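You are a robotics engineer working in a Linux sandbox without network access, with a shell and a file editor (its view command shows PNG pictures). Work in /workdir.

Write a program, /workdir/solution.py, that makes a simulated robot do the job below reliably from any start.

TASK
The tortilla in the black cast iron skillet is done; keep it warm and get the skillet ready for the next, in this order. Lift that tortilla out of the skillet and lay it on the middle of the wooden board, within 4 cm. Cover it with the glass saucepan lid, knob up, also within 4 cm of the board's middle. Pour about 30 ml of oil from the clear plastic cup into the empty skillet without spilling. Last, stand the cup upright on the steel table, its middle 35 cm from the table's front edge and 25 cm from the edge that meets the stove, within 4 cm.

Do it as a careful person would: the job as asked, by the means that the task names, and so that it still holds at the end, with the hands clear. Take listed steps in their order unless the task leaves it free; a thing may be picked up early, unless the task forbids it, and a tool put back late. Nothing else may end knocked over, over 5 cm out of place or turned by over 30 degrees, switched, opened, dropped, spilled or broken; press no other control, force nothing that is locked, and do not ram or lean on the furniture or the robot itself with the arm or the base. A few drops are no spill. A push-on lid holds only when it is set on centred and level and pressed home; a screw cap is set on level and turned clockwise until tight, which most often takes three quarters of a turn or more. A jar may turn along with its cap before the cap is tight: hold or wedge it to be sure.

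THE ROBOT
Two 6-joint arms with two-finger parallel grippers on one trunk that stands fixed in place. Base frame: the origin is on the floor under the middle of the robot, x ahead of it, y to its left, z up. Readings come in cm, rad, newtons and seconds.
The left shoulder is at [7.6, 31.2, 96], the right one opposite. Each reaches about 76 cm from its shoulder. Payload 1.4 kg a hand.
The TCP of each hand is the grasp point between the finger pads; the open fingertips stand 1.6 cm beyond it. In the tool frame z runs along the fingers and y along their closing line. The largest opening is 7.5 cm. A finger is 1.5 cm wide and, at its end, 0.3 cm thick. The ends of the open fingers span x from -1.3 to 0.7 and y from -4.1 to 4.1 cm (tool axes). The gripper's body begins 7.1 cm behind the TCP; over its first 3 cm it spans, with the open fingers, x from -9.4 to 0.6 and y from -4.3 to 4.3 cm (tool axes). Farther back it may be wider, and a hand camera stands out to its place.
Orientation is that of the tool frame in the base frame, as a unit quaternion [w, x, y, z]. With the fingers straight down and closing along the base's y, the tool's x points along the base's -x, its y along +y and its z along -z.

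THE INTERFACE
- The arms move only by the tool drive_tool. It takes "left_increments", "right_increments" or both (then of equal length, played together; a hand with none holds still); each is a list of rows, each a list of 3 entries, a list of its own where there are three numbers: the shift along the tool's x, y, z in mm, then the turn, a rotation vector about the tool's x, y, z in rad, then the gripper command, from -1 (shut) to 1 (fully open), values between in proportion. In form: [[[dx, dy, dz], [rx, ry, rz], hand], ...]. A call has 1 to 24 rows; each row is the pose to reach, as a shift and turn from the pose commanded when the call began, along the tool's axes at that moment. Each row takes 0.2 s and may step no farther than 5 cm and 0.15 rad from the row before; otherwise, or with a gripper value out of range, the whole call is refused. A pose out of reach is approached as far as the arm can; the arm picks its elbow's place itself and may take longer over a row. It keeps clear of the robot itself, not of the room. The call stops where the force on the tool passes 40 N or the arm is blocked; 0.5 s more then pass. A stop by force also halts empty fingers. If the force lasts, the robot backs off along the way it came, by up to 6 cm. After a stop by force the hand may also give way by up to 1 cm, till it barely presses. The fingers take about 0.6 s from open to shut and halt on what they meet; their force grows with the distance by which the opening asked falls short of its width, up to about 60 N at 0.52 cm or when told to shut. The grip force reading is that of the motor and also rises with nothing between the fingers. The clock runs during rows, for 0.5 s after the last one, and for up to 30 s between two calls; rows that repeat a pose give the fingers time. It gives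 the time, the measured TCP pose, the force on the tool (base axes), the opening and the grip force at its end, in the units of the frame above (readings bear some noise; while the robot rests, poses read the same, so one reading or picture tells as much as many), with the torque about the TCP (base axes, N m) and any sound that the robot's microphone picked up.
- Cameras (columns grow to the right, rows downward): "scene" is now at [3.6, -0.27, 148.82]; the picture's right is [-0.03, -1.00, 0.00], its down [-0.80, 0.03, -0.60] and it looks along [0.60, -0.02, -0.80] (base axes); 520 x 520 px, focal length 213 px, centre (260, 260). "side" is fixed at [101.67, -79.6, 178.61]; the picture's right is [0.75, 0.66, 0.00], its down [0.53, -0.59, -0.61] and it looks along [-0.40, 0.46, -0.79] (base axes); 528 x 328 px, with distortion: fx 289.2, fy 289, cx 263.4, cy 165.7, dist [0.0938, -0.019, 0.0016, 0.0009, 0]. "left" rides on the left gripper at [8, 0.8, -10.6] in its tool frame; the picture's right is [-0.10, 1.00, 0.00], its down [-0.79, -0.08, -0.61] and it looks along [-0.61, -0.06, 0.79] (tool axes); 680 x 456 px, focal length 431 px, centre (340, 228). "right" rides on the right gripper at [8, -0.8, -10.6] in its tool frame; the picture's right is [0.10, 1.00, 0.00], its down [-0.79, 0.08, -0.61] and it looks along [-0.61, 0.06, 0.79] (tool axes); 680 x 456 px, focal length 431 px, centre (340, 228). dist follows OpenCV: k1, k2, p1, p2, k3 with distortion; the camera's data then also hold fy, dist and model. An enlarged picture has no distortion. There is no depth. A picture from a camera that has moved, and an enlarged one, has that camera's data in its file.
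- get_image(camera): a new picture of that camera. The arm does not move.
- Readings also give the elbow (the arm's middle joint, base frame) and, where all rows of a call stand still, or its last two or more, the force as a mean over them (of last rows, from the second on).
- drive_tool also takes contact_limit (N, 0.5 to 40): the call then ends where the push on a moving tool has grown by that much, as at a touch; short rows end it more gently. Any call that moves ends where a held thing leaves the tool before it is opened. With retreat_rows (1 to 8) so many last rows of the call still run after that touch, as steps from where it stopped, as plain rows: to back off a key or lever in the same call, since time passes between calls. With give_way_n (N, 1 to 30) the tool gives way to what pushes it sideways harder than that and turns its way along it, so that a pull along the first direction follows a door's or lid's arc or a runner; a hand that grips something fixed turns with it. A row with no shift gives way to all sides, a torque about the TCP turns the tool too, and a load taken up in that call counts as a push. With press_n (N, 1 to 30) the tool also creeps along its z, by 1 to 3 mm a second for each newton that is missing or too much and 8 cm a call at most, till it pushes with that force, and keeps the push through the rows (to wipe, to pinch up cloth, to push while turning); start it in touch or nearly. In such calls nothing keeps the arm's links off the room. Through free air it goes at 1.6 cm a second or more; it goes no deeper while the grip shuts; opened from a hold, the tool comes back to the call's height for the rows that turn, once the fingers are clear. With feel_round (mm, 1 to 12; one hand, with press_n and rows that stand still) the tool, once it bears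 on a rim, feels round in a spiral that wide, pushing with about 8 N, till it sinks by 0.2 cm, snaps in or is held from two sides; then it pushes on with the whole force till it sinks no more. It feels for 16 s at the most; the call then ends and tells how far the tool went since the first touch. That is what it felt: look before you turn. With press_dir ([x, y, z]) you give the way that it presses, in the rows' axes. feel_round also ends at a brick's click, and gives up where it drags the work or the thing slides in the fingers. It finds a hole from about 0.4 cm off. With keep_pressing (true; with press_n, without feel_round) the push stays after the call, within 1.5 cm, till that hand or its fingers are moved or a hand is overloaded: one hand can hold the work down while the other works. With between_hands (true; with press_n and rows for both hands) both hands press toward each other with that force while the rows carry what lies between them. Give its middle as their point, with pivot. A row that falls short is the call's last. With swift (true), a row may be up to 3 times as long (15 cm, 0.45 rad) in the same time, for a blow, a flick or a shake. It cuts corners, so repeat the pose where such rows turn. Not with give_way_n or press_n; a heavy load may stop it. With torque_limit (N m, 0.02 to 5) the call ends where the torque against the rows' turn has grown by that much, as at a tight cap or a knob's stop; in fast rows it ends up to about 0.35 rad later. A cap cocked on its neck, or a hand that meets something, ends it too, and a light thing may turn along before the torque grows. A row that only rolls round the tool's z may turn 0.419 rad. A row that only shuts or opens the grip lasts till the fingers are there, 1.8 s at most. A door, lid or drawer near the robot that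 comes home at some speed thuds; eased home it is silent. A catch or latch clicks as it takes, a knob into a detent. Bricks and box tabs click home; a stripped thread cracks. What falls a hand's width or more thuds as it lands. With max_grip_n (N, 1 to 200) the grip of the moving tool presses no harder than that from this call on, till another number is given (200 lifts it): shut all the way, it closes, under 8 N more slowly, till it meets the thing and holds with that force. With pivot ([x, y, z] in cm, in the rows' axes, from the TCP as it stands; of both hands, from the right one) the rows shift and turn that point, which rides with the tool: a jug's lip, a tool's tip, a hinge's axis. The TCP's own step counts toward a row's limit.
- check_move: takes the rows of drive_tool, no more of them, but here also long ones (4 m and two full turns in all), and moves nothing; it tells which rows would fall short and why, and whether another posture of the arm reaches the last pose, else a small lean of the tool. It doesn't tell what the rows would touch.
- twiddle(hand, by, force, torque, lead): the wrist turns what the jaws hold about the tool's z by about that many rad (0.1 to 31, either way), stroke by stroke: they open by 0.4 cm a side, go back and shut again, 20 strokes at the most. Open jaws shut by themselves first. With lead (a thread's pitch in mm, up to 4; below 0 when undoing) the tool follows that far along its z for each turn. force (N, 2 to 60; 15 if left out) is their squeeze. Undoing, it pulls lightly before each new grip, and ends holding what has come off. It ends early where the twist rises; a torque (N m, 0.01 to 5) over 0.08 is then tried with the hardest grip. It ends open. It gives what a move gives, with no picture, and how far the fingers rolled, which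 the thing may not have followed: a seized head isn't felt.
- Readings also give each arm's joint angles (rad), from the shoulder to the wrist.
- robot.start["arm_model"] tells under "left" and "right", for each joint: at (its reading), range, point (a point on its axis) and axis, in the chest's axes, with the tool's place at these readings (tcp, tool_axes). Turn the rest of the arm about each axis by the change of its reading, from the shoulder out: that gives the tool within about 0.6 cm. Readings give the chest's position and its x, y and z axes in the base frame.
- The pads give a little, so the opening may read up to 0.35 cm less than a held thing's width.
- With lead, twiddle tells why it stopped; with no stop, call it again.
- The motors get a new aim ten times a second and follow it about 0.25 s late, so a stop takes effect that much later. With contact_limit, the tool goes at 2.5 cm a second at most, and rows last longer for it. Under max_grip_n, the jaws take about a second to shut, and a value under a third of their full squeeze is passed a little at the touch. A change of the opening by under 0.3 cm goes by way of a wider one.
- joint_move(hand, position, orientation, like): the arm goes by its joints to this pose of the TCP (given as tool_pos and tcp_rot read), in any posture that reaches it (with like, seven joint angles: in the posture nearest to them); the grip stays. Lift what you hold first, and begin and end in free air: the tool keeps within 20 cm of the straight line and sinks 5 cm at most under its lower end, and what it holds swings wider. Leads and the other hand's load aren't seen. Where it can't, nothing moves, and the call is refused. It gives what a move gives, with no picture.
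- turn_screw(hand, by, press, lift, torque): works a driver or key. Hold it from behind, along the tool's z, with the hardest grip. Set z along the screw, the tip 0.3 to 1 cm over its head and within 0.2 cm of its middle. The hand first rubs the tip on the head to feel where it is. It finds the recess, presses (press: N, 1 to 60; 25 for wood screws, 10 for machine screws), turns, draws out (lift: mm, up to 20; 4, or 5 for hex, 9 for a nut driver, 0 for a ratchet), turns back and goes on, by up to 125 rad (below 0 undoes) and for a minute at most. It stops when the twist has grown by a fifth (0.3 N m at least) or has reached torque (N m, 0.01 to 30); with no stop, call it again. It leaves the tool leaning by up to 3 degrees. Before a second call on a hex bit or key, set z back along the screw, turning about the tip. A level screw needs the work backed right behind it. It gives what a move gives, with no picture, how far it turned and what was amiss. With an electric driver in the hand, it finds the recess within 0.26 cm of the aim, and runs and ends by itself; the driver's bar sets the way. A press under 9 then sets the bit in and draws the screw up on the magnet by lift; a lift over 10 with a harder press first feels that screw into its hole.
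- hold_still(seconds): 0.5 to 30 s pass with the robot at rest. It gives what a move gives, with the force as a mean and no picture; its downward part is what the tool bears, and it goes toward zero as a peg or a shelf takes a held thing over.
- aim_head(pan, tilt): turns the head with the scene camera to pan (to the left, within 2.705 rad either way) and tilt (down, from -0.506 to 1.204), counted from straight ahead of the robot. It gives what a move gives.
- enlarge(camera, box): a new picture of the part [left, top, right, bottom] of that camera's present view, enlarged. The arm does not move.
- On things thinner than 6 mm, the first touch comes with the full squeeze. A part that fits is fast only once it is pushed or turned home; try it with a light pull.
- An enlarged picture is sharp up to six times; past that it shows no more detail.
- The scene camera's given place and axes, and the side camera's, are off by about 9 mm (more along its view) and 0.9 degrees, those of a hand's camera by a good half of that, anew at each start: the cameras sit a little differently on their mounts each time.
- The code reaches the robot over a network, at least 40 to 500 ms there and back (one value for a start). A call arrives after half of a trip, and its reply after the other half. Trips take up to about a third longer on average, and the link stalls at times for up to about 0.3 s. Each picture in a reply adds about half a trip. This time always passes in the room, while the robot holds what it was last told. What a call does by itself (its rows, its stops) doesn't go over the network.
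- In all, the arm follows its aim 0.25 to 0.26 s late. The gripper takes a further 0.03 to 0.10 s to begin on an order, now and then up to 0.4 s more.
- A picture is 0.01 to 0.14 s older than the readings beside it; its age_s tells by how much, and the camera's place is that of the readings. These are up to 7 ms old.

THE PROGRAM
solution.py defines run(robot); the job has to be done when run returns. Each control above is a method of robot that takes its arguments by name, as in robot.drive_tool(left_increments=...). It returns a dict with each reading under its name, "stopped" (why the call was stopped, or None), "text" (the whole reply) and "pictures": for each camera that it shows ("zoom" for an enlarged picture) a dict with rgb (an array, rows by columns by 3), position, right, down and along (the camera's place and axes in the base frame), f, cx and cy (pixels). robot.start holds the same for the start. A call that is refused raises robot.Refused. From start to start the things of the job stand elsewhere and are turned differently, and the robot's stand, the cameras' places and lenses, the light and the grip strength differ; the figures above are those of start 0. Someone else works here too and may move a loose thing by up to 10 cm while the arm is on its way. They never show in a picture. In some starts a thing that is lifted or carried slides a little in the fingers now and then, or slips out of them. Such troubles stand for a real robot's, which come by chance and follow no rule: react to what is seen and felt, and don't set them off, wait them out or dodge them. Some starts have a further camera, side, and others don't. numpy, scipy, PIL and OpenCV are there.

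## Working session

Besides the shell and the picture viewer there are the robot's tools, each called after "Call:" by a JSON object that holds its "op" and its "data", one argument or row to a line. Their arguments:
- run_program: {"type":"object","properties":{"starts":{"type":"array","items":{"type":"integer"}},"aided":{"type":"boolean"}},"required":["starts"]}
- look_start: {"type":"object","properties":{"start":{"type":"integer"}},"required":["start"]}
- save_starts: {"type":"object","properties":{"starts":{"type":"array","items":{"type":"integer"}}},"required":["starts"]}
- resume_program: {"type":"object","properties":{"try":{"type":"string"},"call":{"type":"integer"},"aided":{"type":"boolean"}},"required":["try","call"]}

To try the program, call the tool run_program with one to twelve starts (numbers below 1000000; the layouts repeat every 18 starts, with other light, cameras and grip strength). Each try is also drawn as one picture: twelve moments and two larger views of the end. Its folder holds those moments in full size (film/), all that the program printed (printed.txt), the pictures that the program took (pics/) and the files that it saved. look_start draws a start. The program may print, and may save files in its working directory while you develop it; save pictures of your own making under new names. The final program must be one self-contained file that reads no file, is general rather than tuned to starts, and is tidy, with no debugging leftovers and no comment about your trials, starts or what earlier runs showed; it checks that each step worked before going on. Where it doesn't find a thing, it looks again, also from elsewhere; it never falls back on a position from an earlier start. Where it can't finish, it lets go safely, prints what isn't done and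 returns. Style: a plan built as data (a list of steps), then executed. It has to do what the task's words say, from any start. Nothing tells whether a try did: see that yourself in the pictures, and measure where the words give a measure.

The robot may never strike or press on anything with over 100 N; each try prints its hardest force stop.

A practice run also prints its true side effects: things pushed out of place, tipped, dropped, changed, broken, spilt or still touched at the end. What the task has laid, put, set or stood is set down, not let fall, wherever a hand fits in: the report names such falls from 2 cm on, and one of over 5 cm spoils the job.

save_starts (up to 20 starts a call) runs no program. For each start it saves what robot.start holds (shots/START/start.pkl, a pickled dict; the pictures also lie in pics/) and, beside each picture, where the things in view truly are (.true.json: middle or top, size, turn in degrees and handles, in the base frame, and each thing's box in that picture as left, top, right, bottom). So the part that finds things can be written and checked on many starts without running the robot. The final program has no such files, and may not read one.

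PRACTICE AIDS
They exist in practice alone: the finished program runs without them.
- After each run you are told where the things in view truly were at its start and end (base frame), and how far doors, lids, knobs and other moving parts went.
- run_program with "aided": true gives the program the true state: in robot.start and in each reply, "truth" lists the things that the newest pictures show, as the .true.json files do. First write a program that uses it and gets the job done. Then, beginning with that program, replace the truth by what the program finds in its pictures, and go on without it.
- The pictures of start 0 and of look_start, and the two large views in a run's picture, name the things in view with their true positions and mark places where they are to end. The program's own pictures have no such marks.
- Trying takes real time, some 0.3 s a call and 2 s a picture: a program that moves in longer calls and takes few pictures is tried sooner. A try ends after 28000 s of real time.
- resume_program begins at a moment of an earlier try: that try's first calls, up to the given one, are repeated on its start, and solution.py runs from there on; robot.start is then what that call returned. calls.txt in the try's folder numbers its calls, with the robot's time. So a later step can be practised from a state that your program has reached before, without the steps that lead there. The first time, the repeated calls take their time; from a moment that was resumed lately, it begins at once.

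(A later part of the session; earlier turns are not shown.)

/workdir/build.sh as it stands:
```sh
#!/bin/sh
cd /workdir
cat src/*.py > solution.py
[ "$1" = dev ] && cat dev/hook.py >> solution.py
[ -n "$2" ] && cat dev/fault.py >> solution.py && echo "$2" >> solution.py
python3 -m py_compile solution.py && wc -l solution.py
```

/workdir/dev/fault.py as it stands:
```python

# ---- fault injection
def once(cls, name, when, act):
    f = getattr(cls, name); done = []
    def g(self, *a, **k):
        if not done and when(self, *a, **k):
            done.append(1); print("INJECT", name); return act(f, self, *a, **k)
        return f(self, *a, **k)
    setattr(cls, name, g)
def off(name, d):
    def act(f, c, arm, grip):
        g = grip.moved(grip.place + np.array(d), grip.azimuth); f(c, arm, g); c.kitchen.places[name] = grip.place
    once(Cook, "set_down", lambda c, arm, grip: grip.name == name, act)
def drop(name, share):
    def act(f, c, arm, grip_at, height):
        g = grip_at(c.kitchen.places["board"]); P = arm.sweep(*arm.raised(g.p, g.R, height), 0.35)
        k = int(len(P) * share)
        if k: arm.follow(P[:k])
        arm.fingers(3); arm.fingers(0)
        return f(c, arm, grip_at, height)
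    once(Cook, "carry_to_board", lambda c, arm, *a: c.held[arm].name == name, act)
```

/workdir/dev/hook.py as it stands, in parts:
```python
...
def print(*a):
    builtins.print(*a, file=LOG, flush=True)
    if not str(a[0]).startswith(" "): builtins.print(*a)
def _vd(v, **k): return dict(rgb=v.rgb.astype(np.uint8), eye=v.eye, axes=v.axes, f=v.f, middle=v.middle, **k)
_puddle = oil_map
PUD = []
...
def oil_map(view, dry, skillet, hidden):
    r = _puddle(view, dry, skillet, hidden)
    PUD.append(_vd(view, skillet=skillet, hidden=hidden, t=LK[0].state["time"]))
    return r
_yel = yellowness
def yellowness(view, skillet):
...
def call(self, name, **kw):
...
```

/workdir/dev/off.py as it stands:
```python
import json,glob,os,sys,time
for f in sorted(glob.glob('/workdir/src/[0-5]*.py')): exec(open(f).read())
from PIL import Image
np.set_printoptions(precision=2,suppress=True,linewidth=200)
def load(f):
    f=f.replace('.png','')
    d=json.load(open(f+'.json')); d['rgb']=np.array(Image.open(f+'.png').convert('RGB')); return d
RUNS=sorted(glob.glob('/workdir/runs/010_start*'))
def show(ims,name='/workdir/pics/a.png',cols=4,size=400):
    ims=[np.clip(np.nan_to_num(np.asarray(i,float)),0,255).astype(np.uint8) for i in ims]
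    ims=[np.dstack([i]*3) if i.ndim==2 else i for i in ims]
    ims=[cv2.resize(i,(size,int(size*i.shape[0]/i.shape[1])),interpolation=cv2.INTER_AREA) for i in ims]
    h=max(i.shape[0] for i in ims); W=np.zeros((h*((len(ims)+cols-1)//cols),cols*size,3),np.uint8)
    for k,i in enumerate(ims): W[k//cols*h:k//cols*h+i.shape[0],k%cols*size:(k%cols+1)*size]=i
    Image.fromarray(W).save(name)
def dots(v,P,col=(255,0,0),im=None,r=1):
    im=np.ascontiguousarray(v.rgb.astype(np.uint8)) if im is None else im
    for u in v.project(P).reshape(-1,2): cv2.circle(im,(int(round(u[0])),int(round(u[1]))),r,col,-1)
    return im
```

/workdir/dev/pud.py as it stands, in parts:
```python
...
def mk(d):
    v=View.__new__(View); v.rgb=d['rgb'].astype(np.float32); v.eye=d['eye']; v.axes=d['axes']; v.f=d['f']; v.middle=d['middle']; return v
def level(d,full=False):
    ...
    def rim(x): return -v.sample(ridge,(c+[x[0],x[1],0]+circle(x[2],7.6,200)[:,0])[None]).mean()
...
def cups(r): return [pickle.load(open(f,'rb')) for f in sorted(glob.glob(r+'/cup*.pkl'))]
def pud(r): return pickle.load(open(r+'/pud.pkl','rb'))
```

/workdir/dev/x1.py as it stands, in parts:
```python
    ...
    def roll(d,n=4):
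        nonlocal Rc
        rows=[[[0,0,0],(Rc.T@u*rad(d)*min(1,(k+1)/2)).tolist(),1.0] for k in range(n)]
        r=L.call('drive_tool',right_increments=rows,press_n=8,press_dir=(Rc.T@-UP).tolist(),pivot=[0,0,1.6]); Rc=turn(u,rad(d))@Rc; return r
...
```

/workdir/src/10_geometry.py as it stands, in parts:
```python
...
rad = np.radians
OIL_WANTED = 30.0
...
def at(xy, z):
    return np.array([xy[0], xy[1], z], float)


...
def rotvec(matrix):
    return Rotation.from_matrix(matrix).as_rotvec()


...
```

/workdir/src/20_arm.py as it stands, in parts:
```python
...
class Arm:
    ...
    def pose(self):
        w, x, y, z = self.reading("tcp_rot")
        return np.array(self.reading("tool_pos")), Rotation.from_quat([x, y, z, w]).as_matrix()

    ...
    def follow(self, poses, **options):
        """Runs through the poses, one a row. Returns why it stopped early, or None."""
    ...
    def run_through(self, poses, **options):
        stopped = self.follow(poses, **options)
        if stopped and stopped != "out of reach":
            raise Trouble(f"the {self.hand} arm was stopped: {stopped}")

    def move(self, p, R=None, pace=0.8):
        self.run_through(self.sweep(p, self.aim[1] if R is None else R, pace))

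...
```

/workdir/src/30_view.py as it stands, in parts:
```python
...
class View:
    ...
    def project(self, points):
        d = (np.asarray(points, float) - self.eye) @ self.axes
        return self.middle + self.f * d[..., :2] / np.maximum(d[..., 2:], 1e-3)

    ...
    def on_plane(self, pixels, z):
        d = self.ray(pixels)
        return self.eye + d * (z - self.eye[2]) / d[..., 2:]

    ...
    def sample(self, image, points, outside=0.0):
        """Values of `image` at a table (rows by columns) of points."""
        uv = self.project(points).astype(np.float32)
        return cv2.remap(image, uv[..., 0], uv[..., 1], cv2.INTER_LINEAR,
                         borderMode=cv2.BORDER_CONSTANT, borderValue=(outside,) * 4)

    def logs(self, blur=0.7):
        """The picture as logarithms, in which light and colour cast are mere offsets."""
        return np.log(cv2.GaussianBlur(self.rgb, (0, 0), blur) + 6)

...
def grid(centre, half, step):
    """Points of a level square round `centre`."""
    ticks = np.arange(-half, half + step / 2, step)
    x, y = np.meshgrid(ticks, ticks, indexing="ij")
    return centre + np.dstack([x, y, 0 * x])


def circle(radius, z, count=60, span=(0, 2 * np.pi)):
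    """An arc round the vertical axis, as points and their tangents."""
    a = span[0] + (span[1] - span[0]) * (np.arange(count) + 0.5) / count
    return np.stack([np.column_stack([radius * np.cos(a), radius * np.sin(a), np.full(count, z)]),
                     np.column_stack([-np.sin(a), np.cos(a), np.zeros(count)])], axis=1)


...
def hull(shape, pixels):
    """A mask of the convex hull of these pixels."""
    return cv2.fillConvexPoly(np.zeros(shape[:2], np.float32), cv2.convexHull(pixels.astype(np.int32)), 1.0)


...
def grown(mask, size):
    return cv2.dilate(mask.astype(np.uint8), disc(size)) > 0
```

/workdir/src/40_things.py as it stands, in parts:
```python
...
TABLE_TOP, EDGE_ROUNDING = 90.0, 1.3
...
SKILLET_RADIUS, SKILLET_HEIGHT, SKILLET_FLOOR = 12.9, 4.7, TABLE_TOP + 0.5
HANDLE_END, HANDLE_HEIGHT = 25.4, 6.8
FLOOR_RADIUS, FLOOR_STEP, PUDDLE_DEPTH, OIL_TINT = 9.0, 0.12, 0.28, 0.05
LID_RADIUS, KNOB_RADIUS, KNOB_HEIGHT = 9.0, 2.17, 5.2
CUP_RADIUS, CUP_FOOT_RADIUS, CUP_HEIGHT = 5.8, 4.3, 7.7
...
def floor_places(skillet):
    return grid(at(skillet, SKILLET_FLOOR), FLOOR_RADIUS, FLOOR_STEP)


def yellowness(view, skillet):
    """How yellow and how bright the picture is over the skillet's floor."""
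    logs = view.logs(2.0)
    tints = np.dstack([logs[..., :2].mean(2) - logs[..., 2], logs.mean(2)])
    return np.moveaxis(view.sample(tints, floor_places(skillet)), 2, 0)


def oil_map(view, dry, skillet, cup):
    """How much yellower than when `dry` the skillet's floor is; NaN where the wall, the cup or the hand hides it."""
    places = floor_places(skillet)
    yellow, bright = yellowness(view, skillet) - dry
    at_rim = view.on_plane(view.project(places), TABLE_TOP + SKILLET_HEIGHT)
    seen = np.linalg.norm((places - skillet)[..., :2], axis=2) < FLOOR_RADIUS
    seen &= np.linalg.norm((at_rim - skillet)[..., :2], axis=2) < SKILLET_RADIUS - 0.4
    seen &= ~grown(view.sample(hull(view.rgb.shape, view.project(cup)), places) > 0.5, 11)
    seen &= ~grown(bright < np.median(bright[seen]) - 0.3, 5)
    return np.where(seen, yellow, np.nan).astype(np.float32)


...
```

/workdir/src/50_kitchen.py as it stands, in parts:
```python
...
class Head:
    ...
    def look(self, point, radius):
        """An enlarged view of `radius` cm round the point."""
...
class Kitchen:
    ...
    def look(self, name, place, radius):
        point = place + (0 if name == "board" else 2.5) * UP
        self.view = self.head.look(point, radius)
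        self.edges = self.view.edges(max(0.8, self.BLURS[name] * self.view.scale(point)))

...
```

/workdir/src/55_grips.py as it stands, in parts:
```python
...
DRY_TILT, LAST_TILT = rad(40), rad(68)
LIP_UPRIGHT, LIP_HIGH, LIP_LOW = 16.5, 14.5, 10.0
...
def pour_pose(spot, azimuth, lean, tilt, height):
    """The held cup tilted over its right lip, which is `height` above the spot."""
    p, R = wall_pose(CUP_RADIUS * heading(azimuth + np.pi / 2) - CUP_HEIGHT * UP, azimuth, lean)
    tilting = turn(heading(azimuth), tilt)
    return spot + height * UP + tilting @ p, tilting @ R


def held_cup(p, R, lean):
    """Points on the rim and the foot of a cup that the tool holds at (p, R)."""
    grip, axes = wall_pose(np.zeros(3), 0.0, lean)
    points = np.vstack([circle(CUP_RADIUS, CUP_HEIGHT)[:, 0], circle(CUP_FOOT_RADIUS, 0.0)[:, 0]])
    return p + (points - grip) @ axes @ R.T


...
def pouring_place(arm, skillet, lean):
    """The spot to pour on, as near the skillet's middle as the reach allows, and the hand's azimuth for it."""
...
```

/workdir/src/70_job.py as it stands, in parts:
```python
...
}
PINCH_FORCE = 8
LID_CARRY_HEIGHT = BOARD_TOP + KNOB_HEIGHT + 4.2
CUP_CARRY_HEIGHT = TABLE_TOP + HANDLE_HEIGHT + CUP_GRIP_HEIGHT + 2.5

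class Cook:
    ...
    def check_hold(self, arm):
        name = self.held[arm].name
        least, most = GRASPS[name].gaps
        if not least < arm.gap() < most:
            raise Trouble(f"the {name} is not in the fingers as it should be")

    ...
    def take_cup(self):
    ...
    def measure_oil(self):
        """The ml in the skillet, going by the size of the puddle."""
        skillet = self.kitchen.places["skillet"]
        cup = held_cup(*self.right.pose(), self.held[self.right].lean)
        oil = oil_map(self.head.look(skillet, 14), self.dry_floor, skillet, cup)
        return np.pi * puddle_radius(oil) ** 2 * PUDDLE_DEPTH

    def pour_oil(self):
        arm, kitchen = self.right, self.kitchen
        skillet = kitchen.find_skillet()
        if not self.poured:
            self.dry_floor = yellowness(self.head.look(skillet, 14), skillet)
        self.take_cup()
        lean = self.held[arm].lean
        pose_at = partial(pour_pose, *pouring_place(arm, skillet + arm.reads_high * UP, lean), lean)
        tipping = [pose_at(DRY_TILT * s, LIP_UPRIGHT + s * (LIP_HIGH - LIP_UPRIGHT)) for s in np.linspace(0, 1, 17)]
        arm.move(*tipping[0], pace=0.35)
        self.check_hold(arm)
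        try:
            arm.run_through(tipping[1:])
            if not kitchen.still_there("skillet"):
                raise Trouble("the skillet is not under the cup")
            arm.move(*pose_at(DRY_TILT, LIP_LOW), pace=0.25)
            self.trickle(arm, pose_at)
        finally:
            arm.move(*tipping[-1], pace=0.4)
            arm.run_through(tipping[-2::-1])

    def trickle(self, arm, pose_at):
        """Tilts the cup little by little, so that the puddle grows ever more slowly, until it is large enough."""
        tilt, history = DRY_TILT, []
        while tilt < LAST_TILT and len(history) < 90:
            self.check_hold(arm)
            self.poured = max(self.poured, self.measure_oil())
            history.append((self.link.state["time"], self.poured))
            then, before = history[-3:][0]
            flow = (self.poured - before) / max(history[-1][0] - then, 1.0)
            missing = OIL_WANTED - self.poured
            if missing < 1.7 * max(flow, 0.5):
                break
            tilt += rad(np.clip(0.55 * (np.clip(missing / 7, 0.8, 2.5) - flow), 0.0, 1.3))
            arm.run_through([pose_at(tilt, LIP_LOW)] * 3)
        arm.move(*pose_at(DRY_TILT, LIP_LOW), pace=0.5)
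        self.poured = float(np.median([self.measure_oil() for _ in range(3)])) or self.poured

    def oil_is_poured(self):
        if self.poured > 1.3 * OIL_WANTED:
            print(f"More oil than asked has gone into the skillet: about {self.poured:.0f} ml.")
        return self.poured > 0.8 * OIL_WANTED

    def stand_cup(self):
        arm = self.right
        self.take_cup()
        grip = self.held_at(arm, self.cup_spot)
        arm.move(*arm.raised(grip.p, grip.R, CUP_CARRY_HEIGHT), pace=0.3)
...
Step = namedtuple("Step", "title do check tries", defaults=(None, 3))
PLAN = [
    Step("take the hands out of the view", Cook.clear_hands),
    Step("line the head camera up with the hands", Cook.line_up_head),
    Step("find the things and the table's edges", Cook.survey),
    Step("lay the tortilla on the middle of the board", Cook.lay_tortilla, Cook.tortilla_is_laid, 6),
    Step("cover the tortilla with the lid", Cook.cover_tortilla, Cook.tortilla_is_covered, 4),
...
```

View /tmp/m.png

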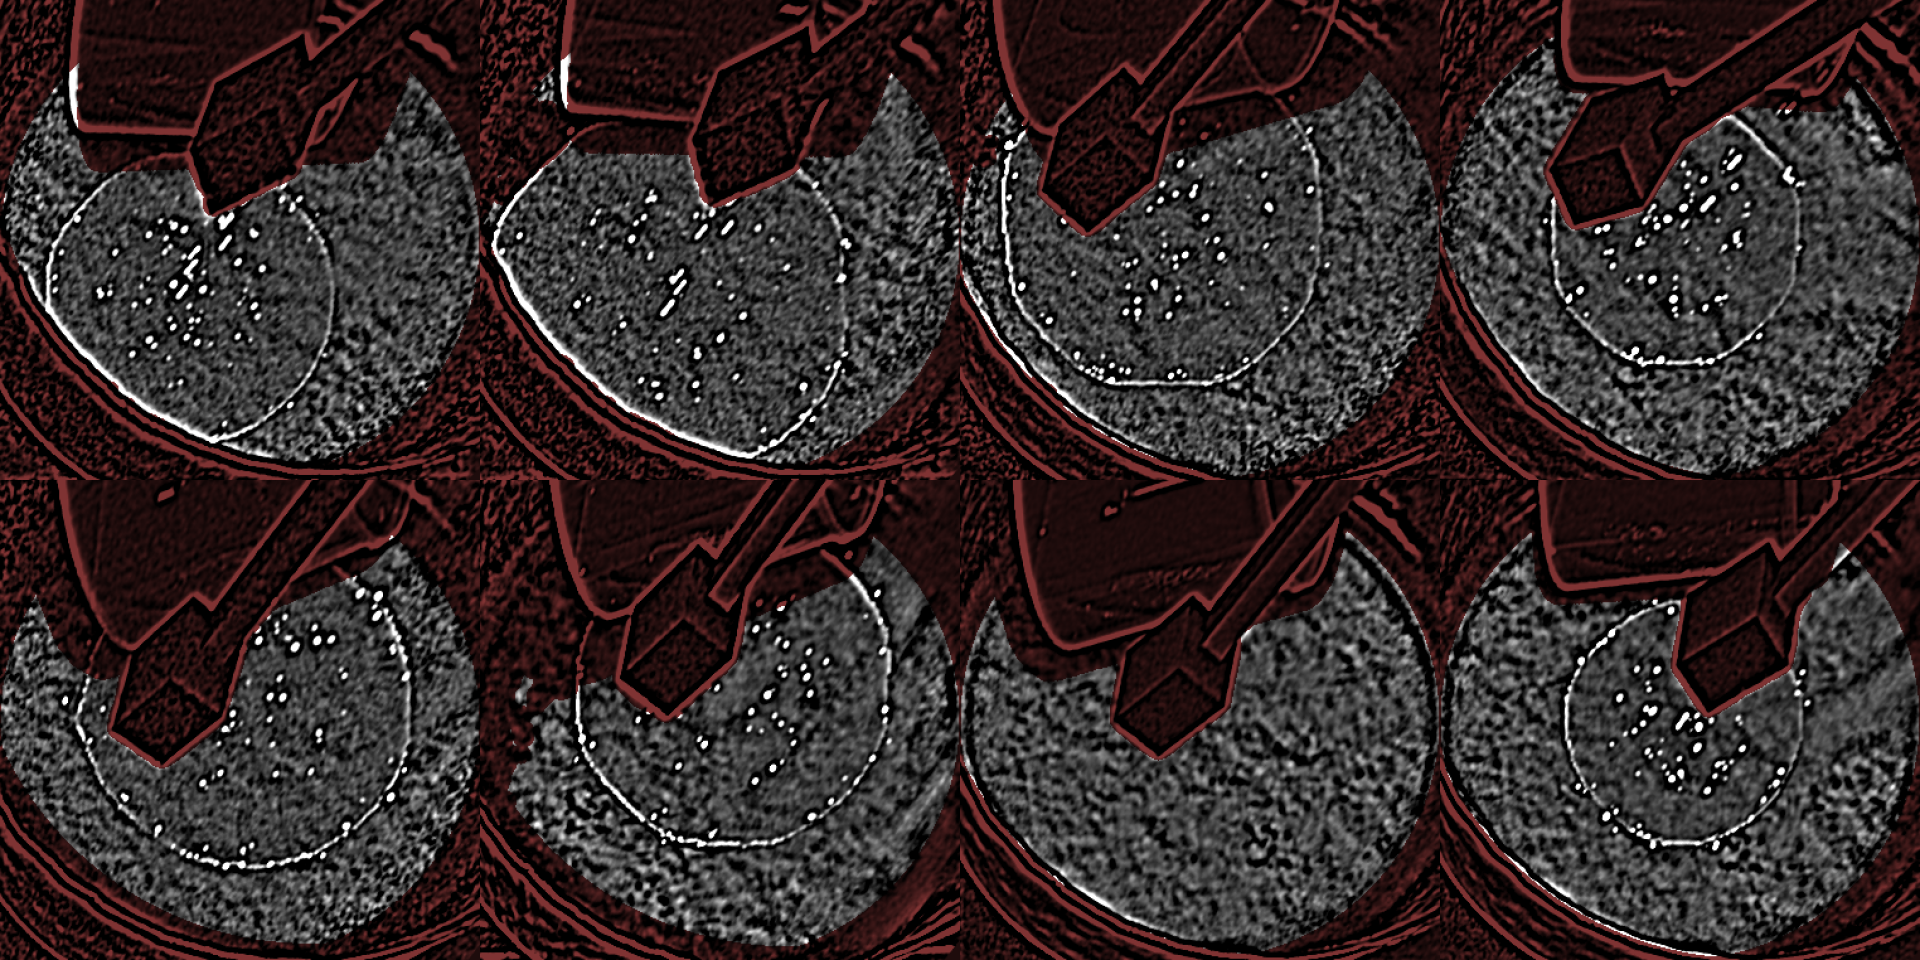

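```bash
cd /workdir; cat > dev/t21.py <<'EOF'
exec(open('/workdir/dev/pud.py').read())
FR,FS=9.5,0.05
def fplaces(sk): return grid(at(sk,SKILLET_FLOOR),FR,FS)
def floor_map(view,sk):
    g=view.logs(0.8).mean(2); soft=cv2.GaussianBlur(g,(0,0),2.0)
    return np.moveaxis(view.sample(np.dstack([g-soft,soft]),fplaces(sk)),2,0)
def line_map(view,dry,sk,cup):
    pl=fplaces(sk)
    lines,bright=floor_map(view,sk)
    shade=bright-dry[1]
    at_rim=view.on_plane(view.project(pl),TABLE_TOP+SKILLET_HEIGHT)
    seen=np.linalg.norm((pl-sk)[...,:2],axis=2)<FR
    seen&=np.linalg.norm((at_rim-sk)[...,:2],axis=2)<SKILLET_RADIUS-0.9
    seen&=~grown(view.sample(hull(view.rgb.shape,view.project(cup)),pl)>0.5,15)
    seen&=~grown(shade<np.median(shade[seen])-0.35,15)
    noise=np.median(np.abs(lines[seen]))
    lines=np.minimum(lines,lines-dry[0])
    return np.where(seen,np.clip(lines/(4.5*noise),0,1),np.nan).astype(np.float32)
def trace(m,centre,dbg=None):
    N=120
    angles,radii=np.linspace(0,2*np.pi,N,endpoint=False),np.arange(1.2,8.6,0.04)
    rays=np.column_stack([np.cos(angles),np.sin(angles)])
    for it in range(2):
        x,y=np.moveaxis((centre+FR+rays[:,None]*radii[:,None]).astype(np.float32)/FS,2,0)
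        pol=cv2.remap(m,y,x,cv2.INTER_LINEAR,borderValue=np.nan)
        gain=np.nan_to_num(pol-0.25)*np.sqrt(radii)
        jumps=(np.subtract.outer(radii,radii)/(radii[:,None]*2*np.pi/N))**2*PEN
        tot=np.zeros(len(radii)); back=[]
        for row in np.vstack([gain,gain]):
            o=tot-jumps; back.append(o.argmax(1)); tot=o.max(1)+row
        path=[tot.argmax()]
        for b in back[:0:-1]: path.append(b[path[-1]])
        path=np.roll(path[::-1][N//2:N//2+N],N//2)
        val=pol[np.arange(N),path]; w=np.nan_to_num(val)>0.6
        pts=centre+rays*radii[path,None]
        if w.sum()<8: return 0,0,0,centre,pts[w]
        keep=w
        for _ in range(3):
            s=np.linalg.lstsq(np.c_[2*pts[keep],np.ones(keep.sum())],(pts[keep]**2).sum(1),rcond=None)[0]
            r=np.sqrt(s[2]+s[:2]@s[:2]); keep=w&(np.abs(np.linalg.norm(pts-s[:2],axis=1)-r)<0.12*r+0.1)
            if keep.sum()<8: return 0,0,0,centre,pts[w]
        centre=s[:2]
    return r,keep.sum(),np.isfinite(val).sum(),centre,pts[keep]
PEN=2.0
def one(r):
    P=pud(r); sk=P[0]['skillet']; dry=floor_map(mk(P[0]),sk); out=[]; t=time.time()
    for d in P[1:]:
        m=line_map(mk(d),dry,d['skillet'],d['hidden']); rim=d['hidden'][:60]; lip=rim[rim[:,2].argmin()]
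        o=trace(m,(lip-d['skillet'])[:2]); out.append((np.pi*o[0]**2*PUDDLE_DEPTH,o[1],o[2],*(o[3]-(lip-d['skillet'])[:2])))
    return np.array(out),(time.time()-t)/len(P)
if __name__=='__main__':
    from multiprocessing import Pool
    cv2.setNumThreads(1)
    ALL=pickle.load(open('/tmp/all.pkl','rb'))
    R=[r for r in ALL if '017_' not in r]
    for r,(o,t) in zip(R,Pool(4).map(one,R)):
        print(r[-12:],' '.join('%.0f/%d'%(x[0],x[1]) for x in o),'| cup %.1f'%ALL[r][1],o[-1,3:],'%.2fs'%t)
EOF
nproc; OMP_NUM_THREADS=1 python3 dev/t21.py
```

```text
2
018_start111 0/0 0/0 0/0 0/0 0/0 0/0 0/0 0/0 1/38 6/92 10/75 14/80 16/79 18/81 19/82 21/82 23/80 24/84 24/83 24/75 25/81 27/76 31/74 34/62 34/66 34/65 | cup 31.0 [0.55 1.2 ] 0.13s
018_start113 0/0 0/0 0/0 0/0 0/0 0/0 0/0 0/0 0/0 0/0 2/22 1/46 4/75 8/76 13/77 15/78 17/89 17/79 18/83 19/87 22/90 26/88 28/90 32/75 32/75 32/76 | cup 29.8 [0.12 0.6 ] 0.12s
018_start200 62/11 63/13 0/0 62/9 0/0 0/0 61/9 0/0 0/0 0/0 8/63 12/56 15/57 17/51 19/45 20/60 20/68 22/54 24/51 28/60 35/40 35/52 34/49 | cup 28.1 [0.41 1.16] 0.13s
018_start201 0/0 0/0 0/0 0/0 0/0 0/0 0/0 0/0 3/85 8/68 11/68 15/77 17/69 18/70 19/69 20/72 22/70 24/75 25/69 25/68 26/71 27/72 29/62 29/65 30/60 33/56 33/51 33/50 | cup 27.7 [1.31 0.81] 0.13s
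018_start203 0/0 0/0 0/0 0/0 0/0 0/0 0/0 0/0 0/0 0/0 0/0 1/59 7/73 12/75 16/84 18/83 18/80 19/85 21/91 26/91 30/97 34/80 35/75 35/77 | cup 32.4 [-0.    0.34] 0.13s
020_start111 0/0 0/0 0/0 0/0 0/0 0/0 0/0 0/0 3/86 7/67 11/72 15/82 18/73 20/73 22/81 23/81 24/81 25/75 26/80 26/76 27/73 27/70 28/70 29/66 31/66 32/66 36/47 36/47 36/47 | cup 29.5 [1.12 1.11] 0.14s
020_start202 0/0 0/0 0/0 0/0 0/0 0/0 0/0 0/0 0/0 3/17 4/76 9/78 14/75 17/72 19/71 20/72 20/74 21/90 25/76 28/82 31/73 31/73 31/71 | cup 27.1 [0.91 0.26] 0.14s
020_start204 0/0 0/0 0/0 0/0 0/0 0/0 0/0 0/0 0/0 0/0 5/46 11/61 15/67 17/71 18/61 20/60 21/59 22/65 23/68 26/66 27/64 27/69 28/68 29/68 30/65 37/63 37/64 37/62 | cup 27.8 [ 0.91 -0.14] 0.13s
020_start205 0/0 0/0 0/0 0/0 0/0 0/0 0/0 0/0 0/0 0/0 0/0 3/63 7/67 11/79 15/69 18/69 22/76 25/72 25/75 25/68 26/78 27/78 29/81 31/77 31/71 31/65 | cup 29.2 [0.19 0.56] 0.13s
020_start206 0/0 0/0 0/0 0/0 0/0 0/0 0/0 0/0 0/0 0/0 2/25 5/96 11/91 15/79 18/70 21/70 22/67 24/74 25/75 25/80 25/79 26/77 27/74 28/84 29/82 33/67 33/67 33/61 | cup 30.0 [0.58 1.11] 0.13s
020_start207 0/0 0/0 0/0 0/0 0/0 0/0 0/0 0/0 0/0 0/0 6/84 10/84 14/72 16/68 18/68 20/70 20/67 21/69 22/72 23/72 26/72 29/80 33/71 33/69 33/69 | cup 28.7 [0.76 0.02] 0.13s
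020_start208 0/0 0/0 0/0 0/0 0/0 0/0 0/0 0/0 0/0 0/0 1/26 5/66 10/67 14/68 16/73 17/82 18/82 20/82 23/82 26/82 28/85 30/64 30/60 30/59 | cup 27.7 [0.27 0.67] 0.13s
020_start209 0/0 0/0 0/0 0/0 0/0 0/0 0/0 1/36 5/67 10/73 13/76 16/76 18/77 20/73 21/76 22/80 22/76 22/73 23/73 24/77 25/77 27/69 33/75 34/70 34/75 | cup 27.7 [0.06 0.72] 0.13s
021_start202 0/0 0/0 0/0 0/0 0/0 0/0 0/0 0/0 0/0 0/0 0/0 2/75 6/67 10/84 14/86 16/84 20/90 23/80 24/81 25/89 26/83 26/81 27/86 27/81 28/95 30/90 34/75 34/83 34/79 | cup 35.6 [0.19 0.55] 0.12s
021_start204 0/0 0/0 0/0 0/0 0/0 0/0 0/0 0/0 2/21 4/33 6/64 11/63 14/64 17/64 18/74 20/78 20/75 20/78 22/73 25/74 27/74 29/68 31/59 32/65 32/63 | cup 28.5 [ 0.12 -1.04] 0.13s
021_start210 0/0 0/0 0/0 0/0 0/0 0/0 0/0 2/27 2/29 4/90 9/82 13/82 16/80 17/86 19/82 20/85 21/88 23/85 25/83 27/84 29/85 30/85 31/82 32/84 32/82 | cup 28.1 [0.96 0.92] 0.13s
021_start211 0/0 0/0 0/0 0/0 0/0 0/0 0/0 0/0 0/0 0/0 0/0 0/0 0/0 1/67 5/71 10/85 13/70 16/73 18/69 19/68 20/73 21/70 22/76 22/74 23/78 25/71 28/65 33/70 33/74 33/73 | cup 31.1 [0.15 0.05] 0.12s
021_start212 0/0 0/0 0/0 0/0 0/0 0/0 0/0 0/0 0/0 0/0 0/0 0/0 0/0 1/16 4/62 9/69 12/56 15/52 18/49 19/68 21/59 22/60 23/60 24/57 25/61 25/67 25/67 26/62 27/67 29/73 30/79 32/55 32/56 32/59 | cup 26.3 [0.38 0.32] 0.12s
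021_start213 0/0 0/0 0/0 0/0 0/0 0/0 0/0 0/0 0/0 0/0 3/61 7/70 11/65 15/67 17/65 19/71 20/62 21/66 23/66 23/63 24/68 25/60 27/67 27/65 27/71 27/70 28/69 29/70 30/68 32/69 32/67 32/72 | cup 26.6 [ 0.37 -0.03] 0.13s
021_start214 0/0 0/0 0/0 0/0 0/0 0/0 1/13 1/32 7/72 12/68 14/70 17/70 19/70 20/71 22/69 23/67 23/71 25/70 25/72 25/68 25/69 26/72 27/64 29/74 35/67 35/52 35/61 | cup 26.1 [ 1.59 -0.28] 0.13s
021_start215 0/0 0/0 0/0 0/0 0/0 0/0 0/0 0/0 0/0 0/0 0/0 0/0 2/71 8/70 11/66 14/61 16/58 16/56 18/61 19/57 20/58 21/58 21/60 23/65 26/61 28/54 32/63 32/64 32/66 | cup 28.9 [ 1.15 -0.32] 0.12s
021_start216 0/0 0/0 0/0 0/0 0/0 0/0 0/0 0/0 0/0 3/60 7/67 11/66 14/68 16/69 19/67 21/66 21/60 22/61 24/60 24/61 25/60 26/66 28/69 31/64 32/72 32/72 | cup 29.6 [0.56 0.03] 0.12s
021_start217 0/0 0/0 0/0 0/0 0/0 0/0 0/0 0/0 0/0 0/0 0/0 1/43 4/76 9/73 12/75 15/70 17/70 17/74 20/82 24/71 24/67 25/67 26/70 27/62 29/73 31/76 33/76 33/83 33/83 | cup 31.4 [ 0.36 -0.14] 0.13s
022_start218 0/0 0/0 0/0 0/0 0/0 0/0 0/0 0/0 0/0 61/10 2/46 11/64 15/61 17/59 19/63 20/59 22/64 25/68 27/61 28/61 28/68 28/69 29/69 30/72 31/67 32/71 37/65 37/62 37/64 | cup 35.1 [0.84 1.7 ] 0.13s
022_start219 0/0 0/0 62/9 65/9 0/0 0/0 0/0 0/0 0/0 5/69 8/72 12/67 16/67 20/61 24/44 24/47 24/43 25/45 25/47 26/51 28/50 32/49 35/38 39/38 39/39 41/35 44/31 46/33 48/37 50/38 53/40 36/29 41/30 57/31 | cup 52.1 [0.54 1.03] 0.07s
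022_start220 0/0 0/0 0/0 0/0 0/0 0/0 0/0 0/0 0/0 1/30 4/104 8/69 12/73 15/73 18/79 20/82 21/73 21/74 22/75 24/73 25/75 25/72 25/72 25/83 26/81 29/90 34/68 34/63 34/71 | cup 29.2 [0.37 0.24] 0.06s
022_start221 0/0 0/0 0/0 0/0 0/0 0/0 0/0 0/0 0/0 0/0 0/0 0/0 4/76 10/73 13/77 16/74 17/81 18/79 19/78 22/80 25/82 26/90 26/85 27/82 29/83 29/88 30/88 32/70 32/72 32/74 | cup 29.6 [0.09 0.45] 0.06s
```

```bash
cd /workdir; cp -r src src_v2; python3 - <<'EOF'
import re
p='src/40_things.py'; s=open(p).read()
s=s.replace("FLOOR_RADIUS, FLOOR_STEP, PUDDLE_DEPTH, OIL_TINT = 9.0, 0.12, 0.28, 0.05","FLOOR_RADIUS, FLOOR_STEP, PUDDLE_DEPTH = 9.5, 0.05, 0.28")
i=s.index("def yellowness(")
s=s[:i]+'''def floor_map(view, skillet):
    """The fine detail and the brightness of the picture over the skillet's floor."""
    sharp = view.logs(0.8).mean(2)
    soft = cv2.GaussianBlur(sharp, (0, 0), 2.0)
    return np.moveaxis(view.sample(np.dstack([sharp - soft, soft]), floor_places(skillet)), 2, 0)


def glints(view, dry, skillet, cup):
    """What glints on the skillet's floor and did not when it was `dry`, from 0 to 1; 0 where it is hidden."""
    places = floor_places(skillet)
    fine, bright = floor_map(view, skillet)
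    shade = bright - dry[1]
    at_rim = view.on_plane(view.project(places), TABLE_TOP + SKILLET_HEIGHT)
    seen = np.linalg.norm((places - skillet)[..., :2], axis=2) < FLOOR_RADIUS
    seen &= np.linalg.norm((at_rim - skillet)[..., :2], axis=2) < SKILLET_RADIUS - 0.9
    seen &= ~grown(view.sample(hull(view.rgb.shape, view.project(np.vstack(cup))), places) > 0.5, 15)
    seen &= ~grown(shade < np.median(shade[seen]) - 0.35, 15)
    strength = np.minimum(fine, fine - dry[0]) / (4.5 * np.median(np.abs(fine[seen])) + 1e-6)
    return np.where(seen, np.clip(strength, 0, 1), np.nan).astype(np.float32)


def trace_round(glint, centre, count=120):
    """The glinting points of the brightest smooth line that runs round `centre` in a map of the floor."""
    radii = np.arange(1.2, 8.6, 0.04)
    points = centre + circle(1.0, 0.0, count)[:, :1, :2] * radii[:, None]
    rows, columns = np.moveaxis(((points + FLOOR_RADIUS) / FLOOR_STEP).astype(np.float32), 2, 0)
    polar = cv2.remap(glint, columns, rows, cv2.INTER_LINEAR, borderValue=np.nan)
    gains = np.nan_to_num(polar - 0.25) * np.sqrt(radii)
    bends = 2 * (np.subtract.outer(radii, radii) / (radii[:, None] * 2 * np.pi / count)) ** 2
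    totals, sources = np.zeros(len(radii)), []
    for gain in np.vstack([gains, gains]):
        sources.append((totals - bends).argmax(1))
        totals = (totals - bends).max(1) + gain
    path = [totals.argmax()]
    for source in sources[:0:-1]:
        path.insert(0, source[path[0]])
    line = np.arange(count), np.roll(path[count // 2:-count // 2], count // 2)
    return points[line][np.nan_to_num(polar[line]) > 0.6]


def puddle_radius(glint, centre):
    """Radius of the puddle whose edge glints round `centre` in a map of the floor; 0 if there is none."""
    for _ in range(2):
        points = near = trace_round(glint, centre)
        for _ in range(3):
            if len(near) < 25:
                return 0.0
            terms = np.column_stack([2 * near, np.ones(len(near))])
            *centre, rest = np.linalg.lstsq(terms, (near ** 2).sum(1), rcond=None)[0]
            radius = np.sqrt(rest + np.dot(centre, centre))
            near = points[np.abs(np.linalg.norm(points - centre, axis=1) - radius) < 0.12 * radius + 0.1]
    return float(radius)


'''
s=s.replace("from 0 to 1; 0 where it is hidden","from 0 to 1; NaN where it is hidden")
open(p,'w').write(s)

p='src/55_grips.py'; s=open(p).read()
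s=s.replace('''    """Points on the rim and the foot of a cup that the tool holds at (p, R)."""''','''    """Points on the rim, and points on the foot, of a cup that the tool holds at (p, R)."""''')
s=s.replace("points = np.vstack([circle(CUP_RADIUS, CUP_HEIGHT)[:, 0], circle(CUP_FOOT_RADIUS, 0.0)[:, 0]])","points = np.stack([circle(CUP_RADIUS, CUP_HEIGHT)[:, 0], circle(CUP_FOOT_RADIUS, 0.0)[:, 0]])")
open(p,'w').write(s)

p='src/70_job.py'; s=open(p).read()
s=s.replace('''        cup = held_cup(*self.right.pose(), self.held[self.right].lean)
        oil = oil_map(self.head.look(skillet, 14), self.dry_floor, skillet, cup)
        return np.pi * puddle_radius(oil) ** 2 * PUDDLE_DEPTH
''','''        rim, foot = held_cup(*self.right.pose(), self.held[self.right].lean)
        glint = glints(self.head.look(skillet, 14), self.dry_floor, skillet, (rim, foot))
        lip = rim[rim[:, 2].argmin()]
        return np.pi * puddle_radius(glint, (lip - skillet)[:2]) ** 2 * PUDDLE_DEPTH
''')
s=s.replace("self.dry_floor = yellowness(","self.dry_floor = floor_map(")
i=s.index("    def trickle("); j=s.index("    def oil_is_poured(")
s=s[:i]+'''    def trickle(self, arm, pose_at):
        """Tilts the cup little by little, so that the puddle grows ever more slowly, until it is large enough.

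        Once the oil runs, the further tilt gives the least that has left the cup, should smoke hide the puddle.
        """
        tilt, history = DRY_TILT, []
        running, running_at, least = self.poured + OIL_RUNNING, None, 0.0
        while tilt < LAST_TILT and len(history) < 90:
            self.check_hold(arm)
            self.poured = max(self.poured, self.measure_oil())
            if running_at is not None:
                least = running + OIL_PER_DEGREE * np.degrees(np.linalg.norm(rotvec(arm.pose()[1] @ running_at.T)))
            elif self.poured > running:
                running_at = arm.pose()[1]
            history.append((self.link.state["time"], self.poured))
            then, before = history[-3:][0]
            flow = (self.poured - before) / max(history[-1][0] - then, 1.0)
            missing = OIL_WANTED - max(self.poured, least)
            if missing < 1.0 + 1.7 * max(flow, 0.5):
                break
            tilt += rad(np.clip(0.55 * (np.clip(missing / 7, 0.8, 2.5) - flow), 0.0, 1.3))
            arm.run_through([pose_at(tilt, LIP_LOW)] * 3)
        arm.move(*pose_at(DRY_TILT, LIP_LOW), pace=0.5)
        self.poured = max(least, np.median([self.measure_oil() for _ in range(3)]) or self.poured)

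'''+s[j:]
s=s.replace("PINCH_FORCE = 8\n","PINCH_FORCE = 8\nOIL_RUNNING, OIL_PER_DEGREE = 9.0, 5.8\n")
open(p,'w').write(s)

p='dev/hook.py'; s=open(p).read()
s=s.replace("_puddle = oil_map","_puddle = glints").replace("def oil_map(view","def glints(view").replace("hidden=hidden,","hidden=np.vstack(hidden),").replace("_yel = yellowness","_yel = floor_map").replace("def yellowness(","def floor_map(")
open(p,'w').write(s)
open('dev/t12.py','w').write('''exec(open('/workdir/dev/pud.py').read())
for r in sorted(sum([glob.glob('/workdir/runs/'+a) for a in sys.argv[1:]],[])):
    if not os.path.exists(r+'/pud.pkl'): continue
    P=pud(r); sk=P[0]['skillet']; dry=floor_map(mk(P[0]),sk); out=[]; t=time.time()
    for d in P[1:]:
        rim=d['hidden'][:60]; m=glints(mk(d),dry,d['skillet'],(rim,d['hidden'][60:]))
        out.append(np.pi*puddle_radius(m,(rim[rim[:,2].argmin()]-d['skillet'])[:2])**2*PUDDLE_DEPTH)
    C=cups(r); a,b=level(C[0],True),level(C[-1],True)
    print(r[-12:],' '.join('%.0f'%x for x in out),'| cup %.1f'%((a[0]-b[0])*np.pi*((a[1]+b[1])/2*5.68/a[2])**2),'%.2fs'%((time.time()-t)/len(P)))
''')
EOF
python3 dev/t12.py '018*' '02*'
```

```text
018_start111 0 0 0 0 0 0 0 0 2 6 10 14 16 18 19 21 22 24 24 25 25 27 30 34 34 34 | cup 31.0 0.07s
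018_start113 0 0 0 0 0 0 0 0 0 0 0 1 4 8 13 15 17 17 18 19 22 26 28 32 32 32 | cup 29.8 0.08s
018_start200 0 0 0 0 0 0 0 0 1 2 7 12 15 17 19 19 20 22 24 28 34 34 35 | cup 28.1 0.08s
018_start201 0 0 0 0 0 0 0 0 3 8 11 15 17 18 19 20 22 24 25 25 26 27 29 30 30 33 33 33 | cup 27.7 0.08s
018_start203 0 0 0 0 0 0 0 0 0 0 0 1 7 13 16 18 18 19 21 26 30 34 34 34 | cup 32.4 0.07s
020_start111 0 0 0 0 0 0 0 0 3 7 11 15 18 20 22 23 24 25 26 26 27 27 28 30 31 32 36 36 36 | cup 29.5 0.07s
020_start202 0 0 0 0 0 0 0 0 0 0 4 9 14 17 19 20 20 21 25 28 31 31 31 | cup 27.1 0.07s
020_start204 0 0 0 0 0 0 0 0 0 0 5 11 15 17 18 20 21 22 23 26 27 27 28 28 30 37 37 37 | cup 27.8 0.07s
020_start205 0 0 0 0 0 0 0 0 0 0 0 3 7 11 15 18 22 25 25 25 26 28 29 31 31 31 | cup 29.2 0.07s
020_start206 0 0 0 0 0 0 0 0 0 0 2 5 11 15 18 21 23 24 25 25 25 26 26 28 29 33 33 33 | cup 30.0 0.07s
020_start207 0 0 0 0 0 0 0 0 0 0 6 10 14 16 18 20 20 21 21 23 26 29 33 33 33 | cup 28.7 0.08s
020_start208 0 0 0 0 0 0 0 0 0 0 1 5 10 14 16 17 18 20 23 26 28 30 30 30 | cup 27.7 0.07s
020_start209 0 0 0 0 0 0 0 1 5 10 13 16 18 20 21 22 22 23 23 24 25 27 33 33 34 | cup 27.7 0.09s
021_start202 0 0 0 0 0 0 0 0 0 0 0 1 6 10 14 16 20 23 24 25 26 26 27 27 28 30 34 34 34 | cup 35.6 0.08s
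021_start204 0 0 0 0 0 0 0 0 0 4 6 11 15 17 18 19 20 20 22 25 27 29 32 32 32 | cup 28.5 0.08s
021_start210 0 0 0 0 0 0 0 0 2 4 9 13 16 17 19 20 21 23 25 27 29 30 31 32 32 | cup 28.1 0.08s
021_start211 0 0 0 0 0 0 0 0 0 0 0 0 0 1 5 10 13 16 17 19 20 21 22 22 23 25 28 33 33 33 | cup 31.1 0.08s
021_start212 0 0 0 0 0 0 0 0 0 0 0 0 0 0 5 9 12 16 18 20 21 22 23 24 25 25 25 26 27 29 30 32 32 32 | cup 26.3 0.08s
021_start213 0 0 0 0 0 0 0 0 0 0 3 7 11 14 17 19 20 21 23 23 24 25 27 27 27 27 28 29 30 31 32 32 | cup 26.6 0.08s
021_start214 0 0 0 0 0 0 0 1 5 12 14 17 19 20 22 23 23 25 25 25 26 26 27 29 35 35 35 | cup 26.1 0.08s
021_start215 0 0 0 0 0 0 0 0 0 0 0 0 2 8 11 14 16 16 18 19 20 21 21 23 26 28 32 32 32 | cup 28.9 0.08s
021_start216 0 0 0 0 0 0 0 0 0 3 7 11 14 16 20 22 21 23 24 25 25 26 28 32 32 32 | cup 29.6 0.08s
021_start217 0 0 0 0 0 0 0 0 0 0 0 1 4 9 12 15 17 17 20 23 24 25 26 27 29 31 33 33 33 | cup 31.4 0.09s
022_start218 0 0 0 0 0 0 0 0 0 4 2 12 15 18 19 20 22 25 27 28 28 28 29 30 31 33 37 37 37 | cup 35.1 0.10s
022_start219 0 0 0 0 0 0 0 0 0 5 8 12 16 20 24 24 24 25 25 26 28 32 35 39 39 41 44 46 48 51 53 54 0 58 | cup 52.1 0.07s
022_start220 0 0 0 0 0 0 0 0 0 1 4 8 12 15 18 20 21 21 22 23 25 25 25 25 26 29 33 34 34 | cup 29.2 0.08s
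022_start221 0 0 0 0 0 0 0 0 0 0 0 0 4 10 13 16 17 18 19 22 25 26 26 27 29 29 30 32 32 32 | cup 29.6 0.07s
```

```bash
cd /workdir; cat >> dev/fault.py <<'EOF'
def dump(c):
    arm = c.right; c.take_cup(); lean = c.held[arm].lean
    place = at(c.kitchen.places["board"] + [12, -4, 0], TABLE_TOP)
    spot, az = pouring_place(arm, place, lean)
    arm.move(*pour_pose(spot, az, lean, 0.0, 18), pace=0.3)
    P = [pour_pose(spot, az, lean, rad(t), 18 - 6 * min(t / 50, 1)) for t in np.arange(2, 93, 2.0)]
    arm.follow(P); c.link.call("hold_still", seconds=20); print("dumped")
    arm.follow(P[::-1])
def calib(pour):
    PLAN[:] = PLAN[:3] + ([PLAN[3], PLAN[5]] if pour else []) + [Step("dump", dump), PLAN[6]]
EOF
./build.sh dev 'calib(True)'
```

```text
1332 solution.py
```

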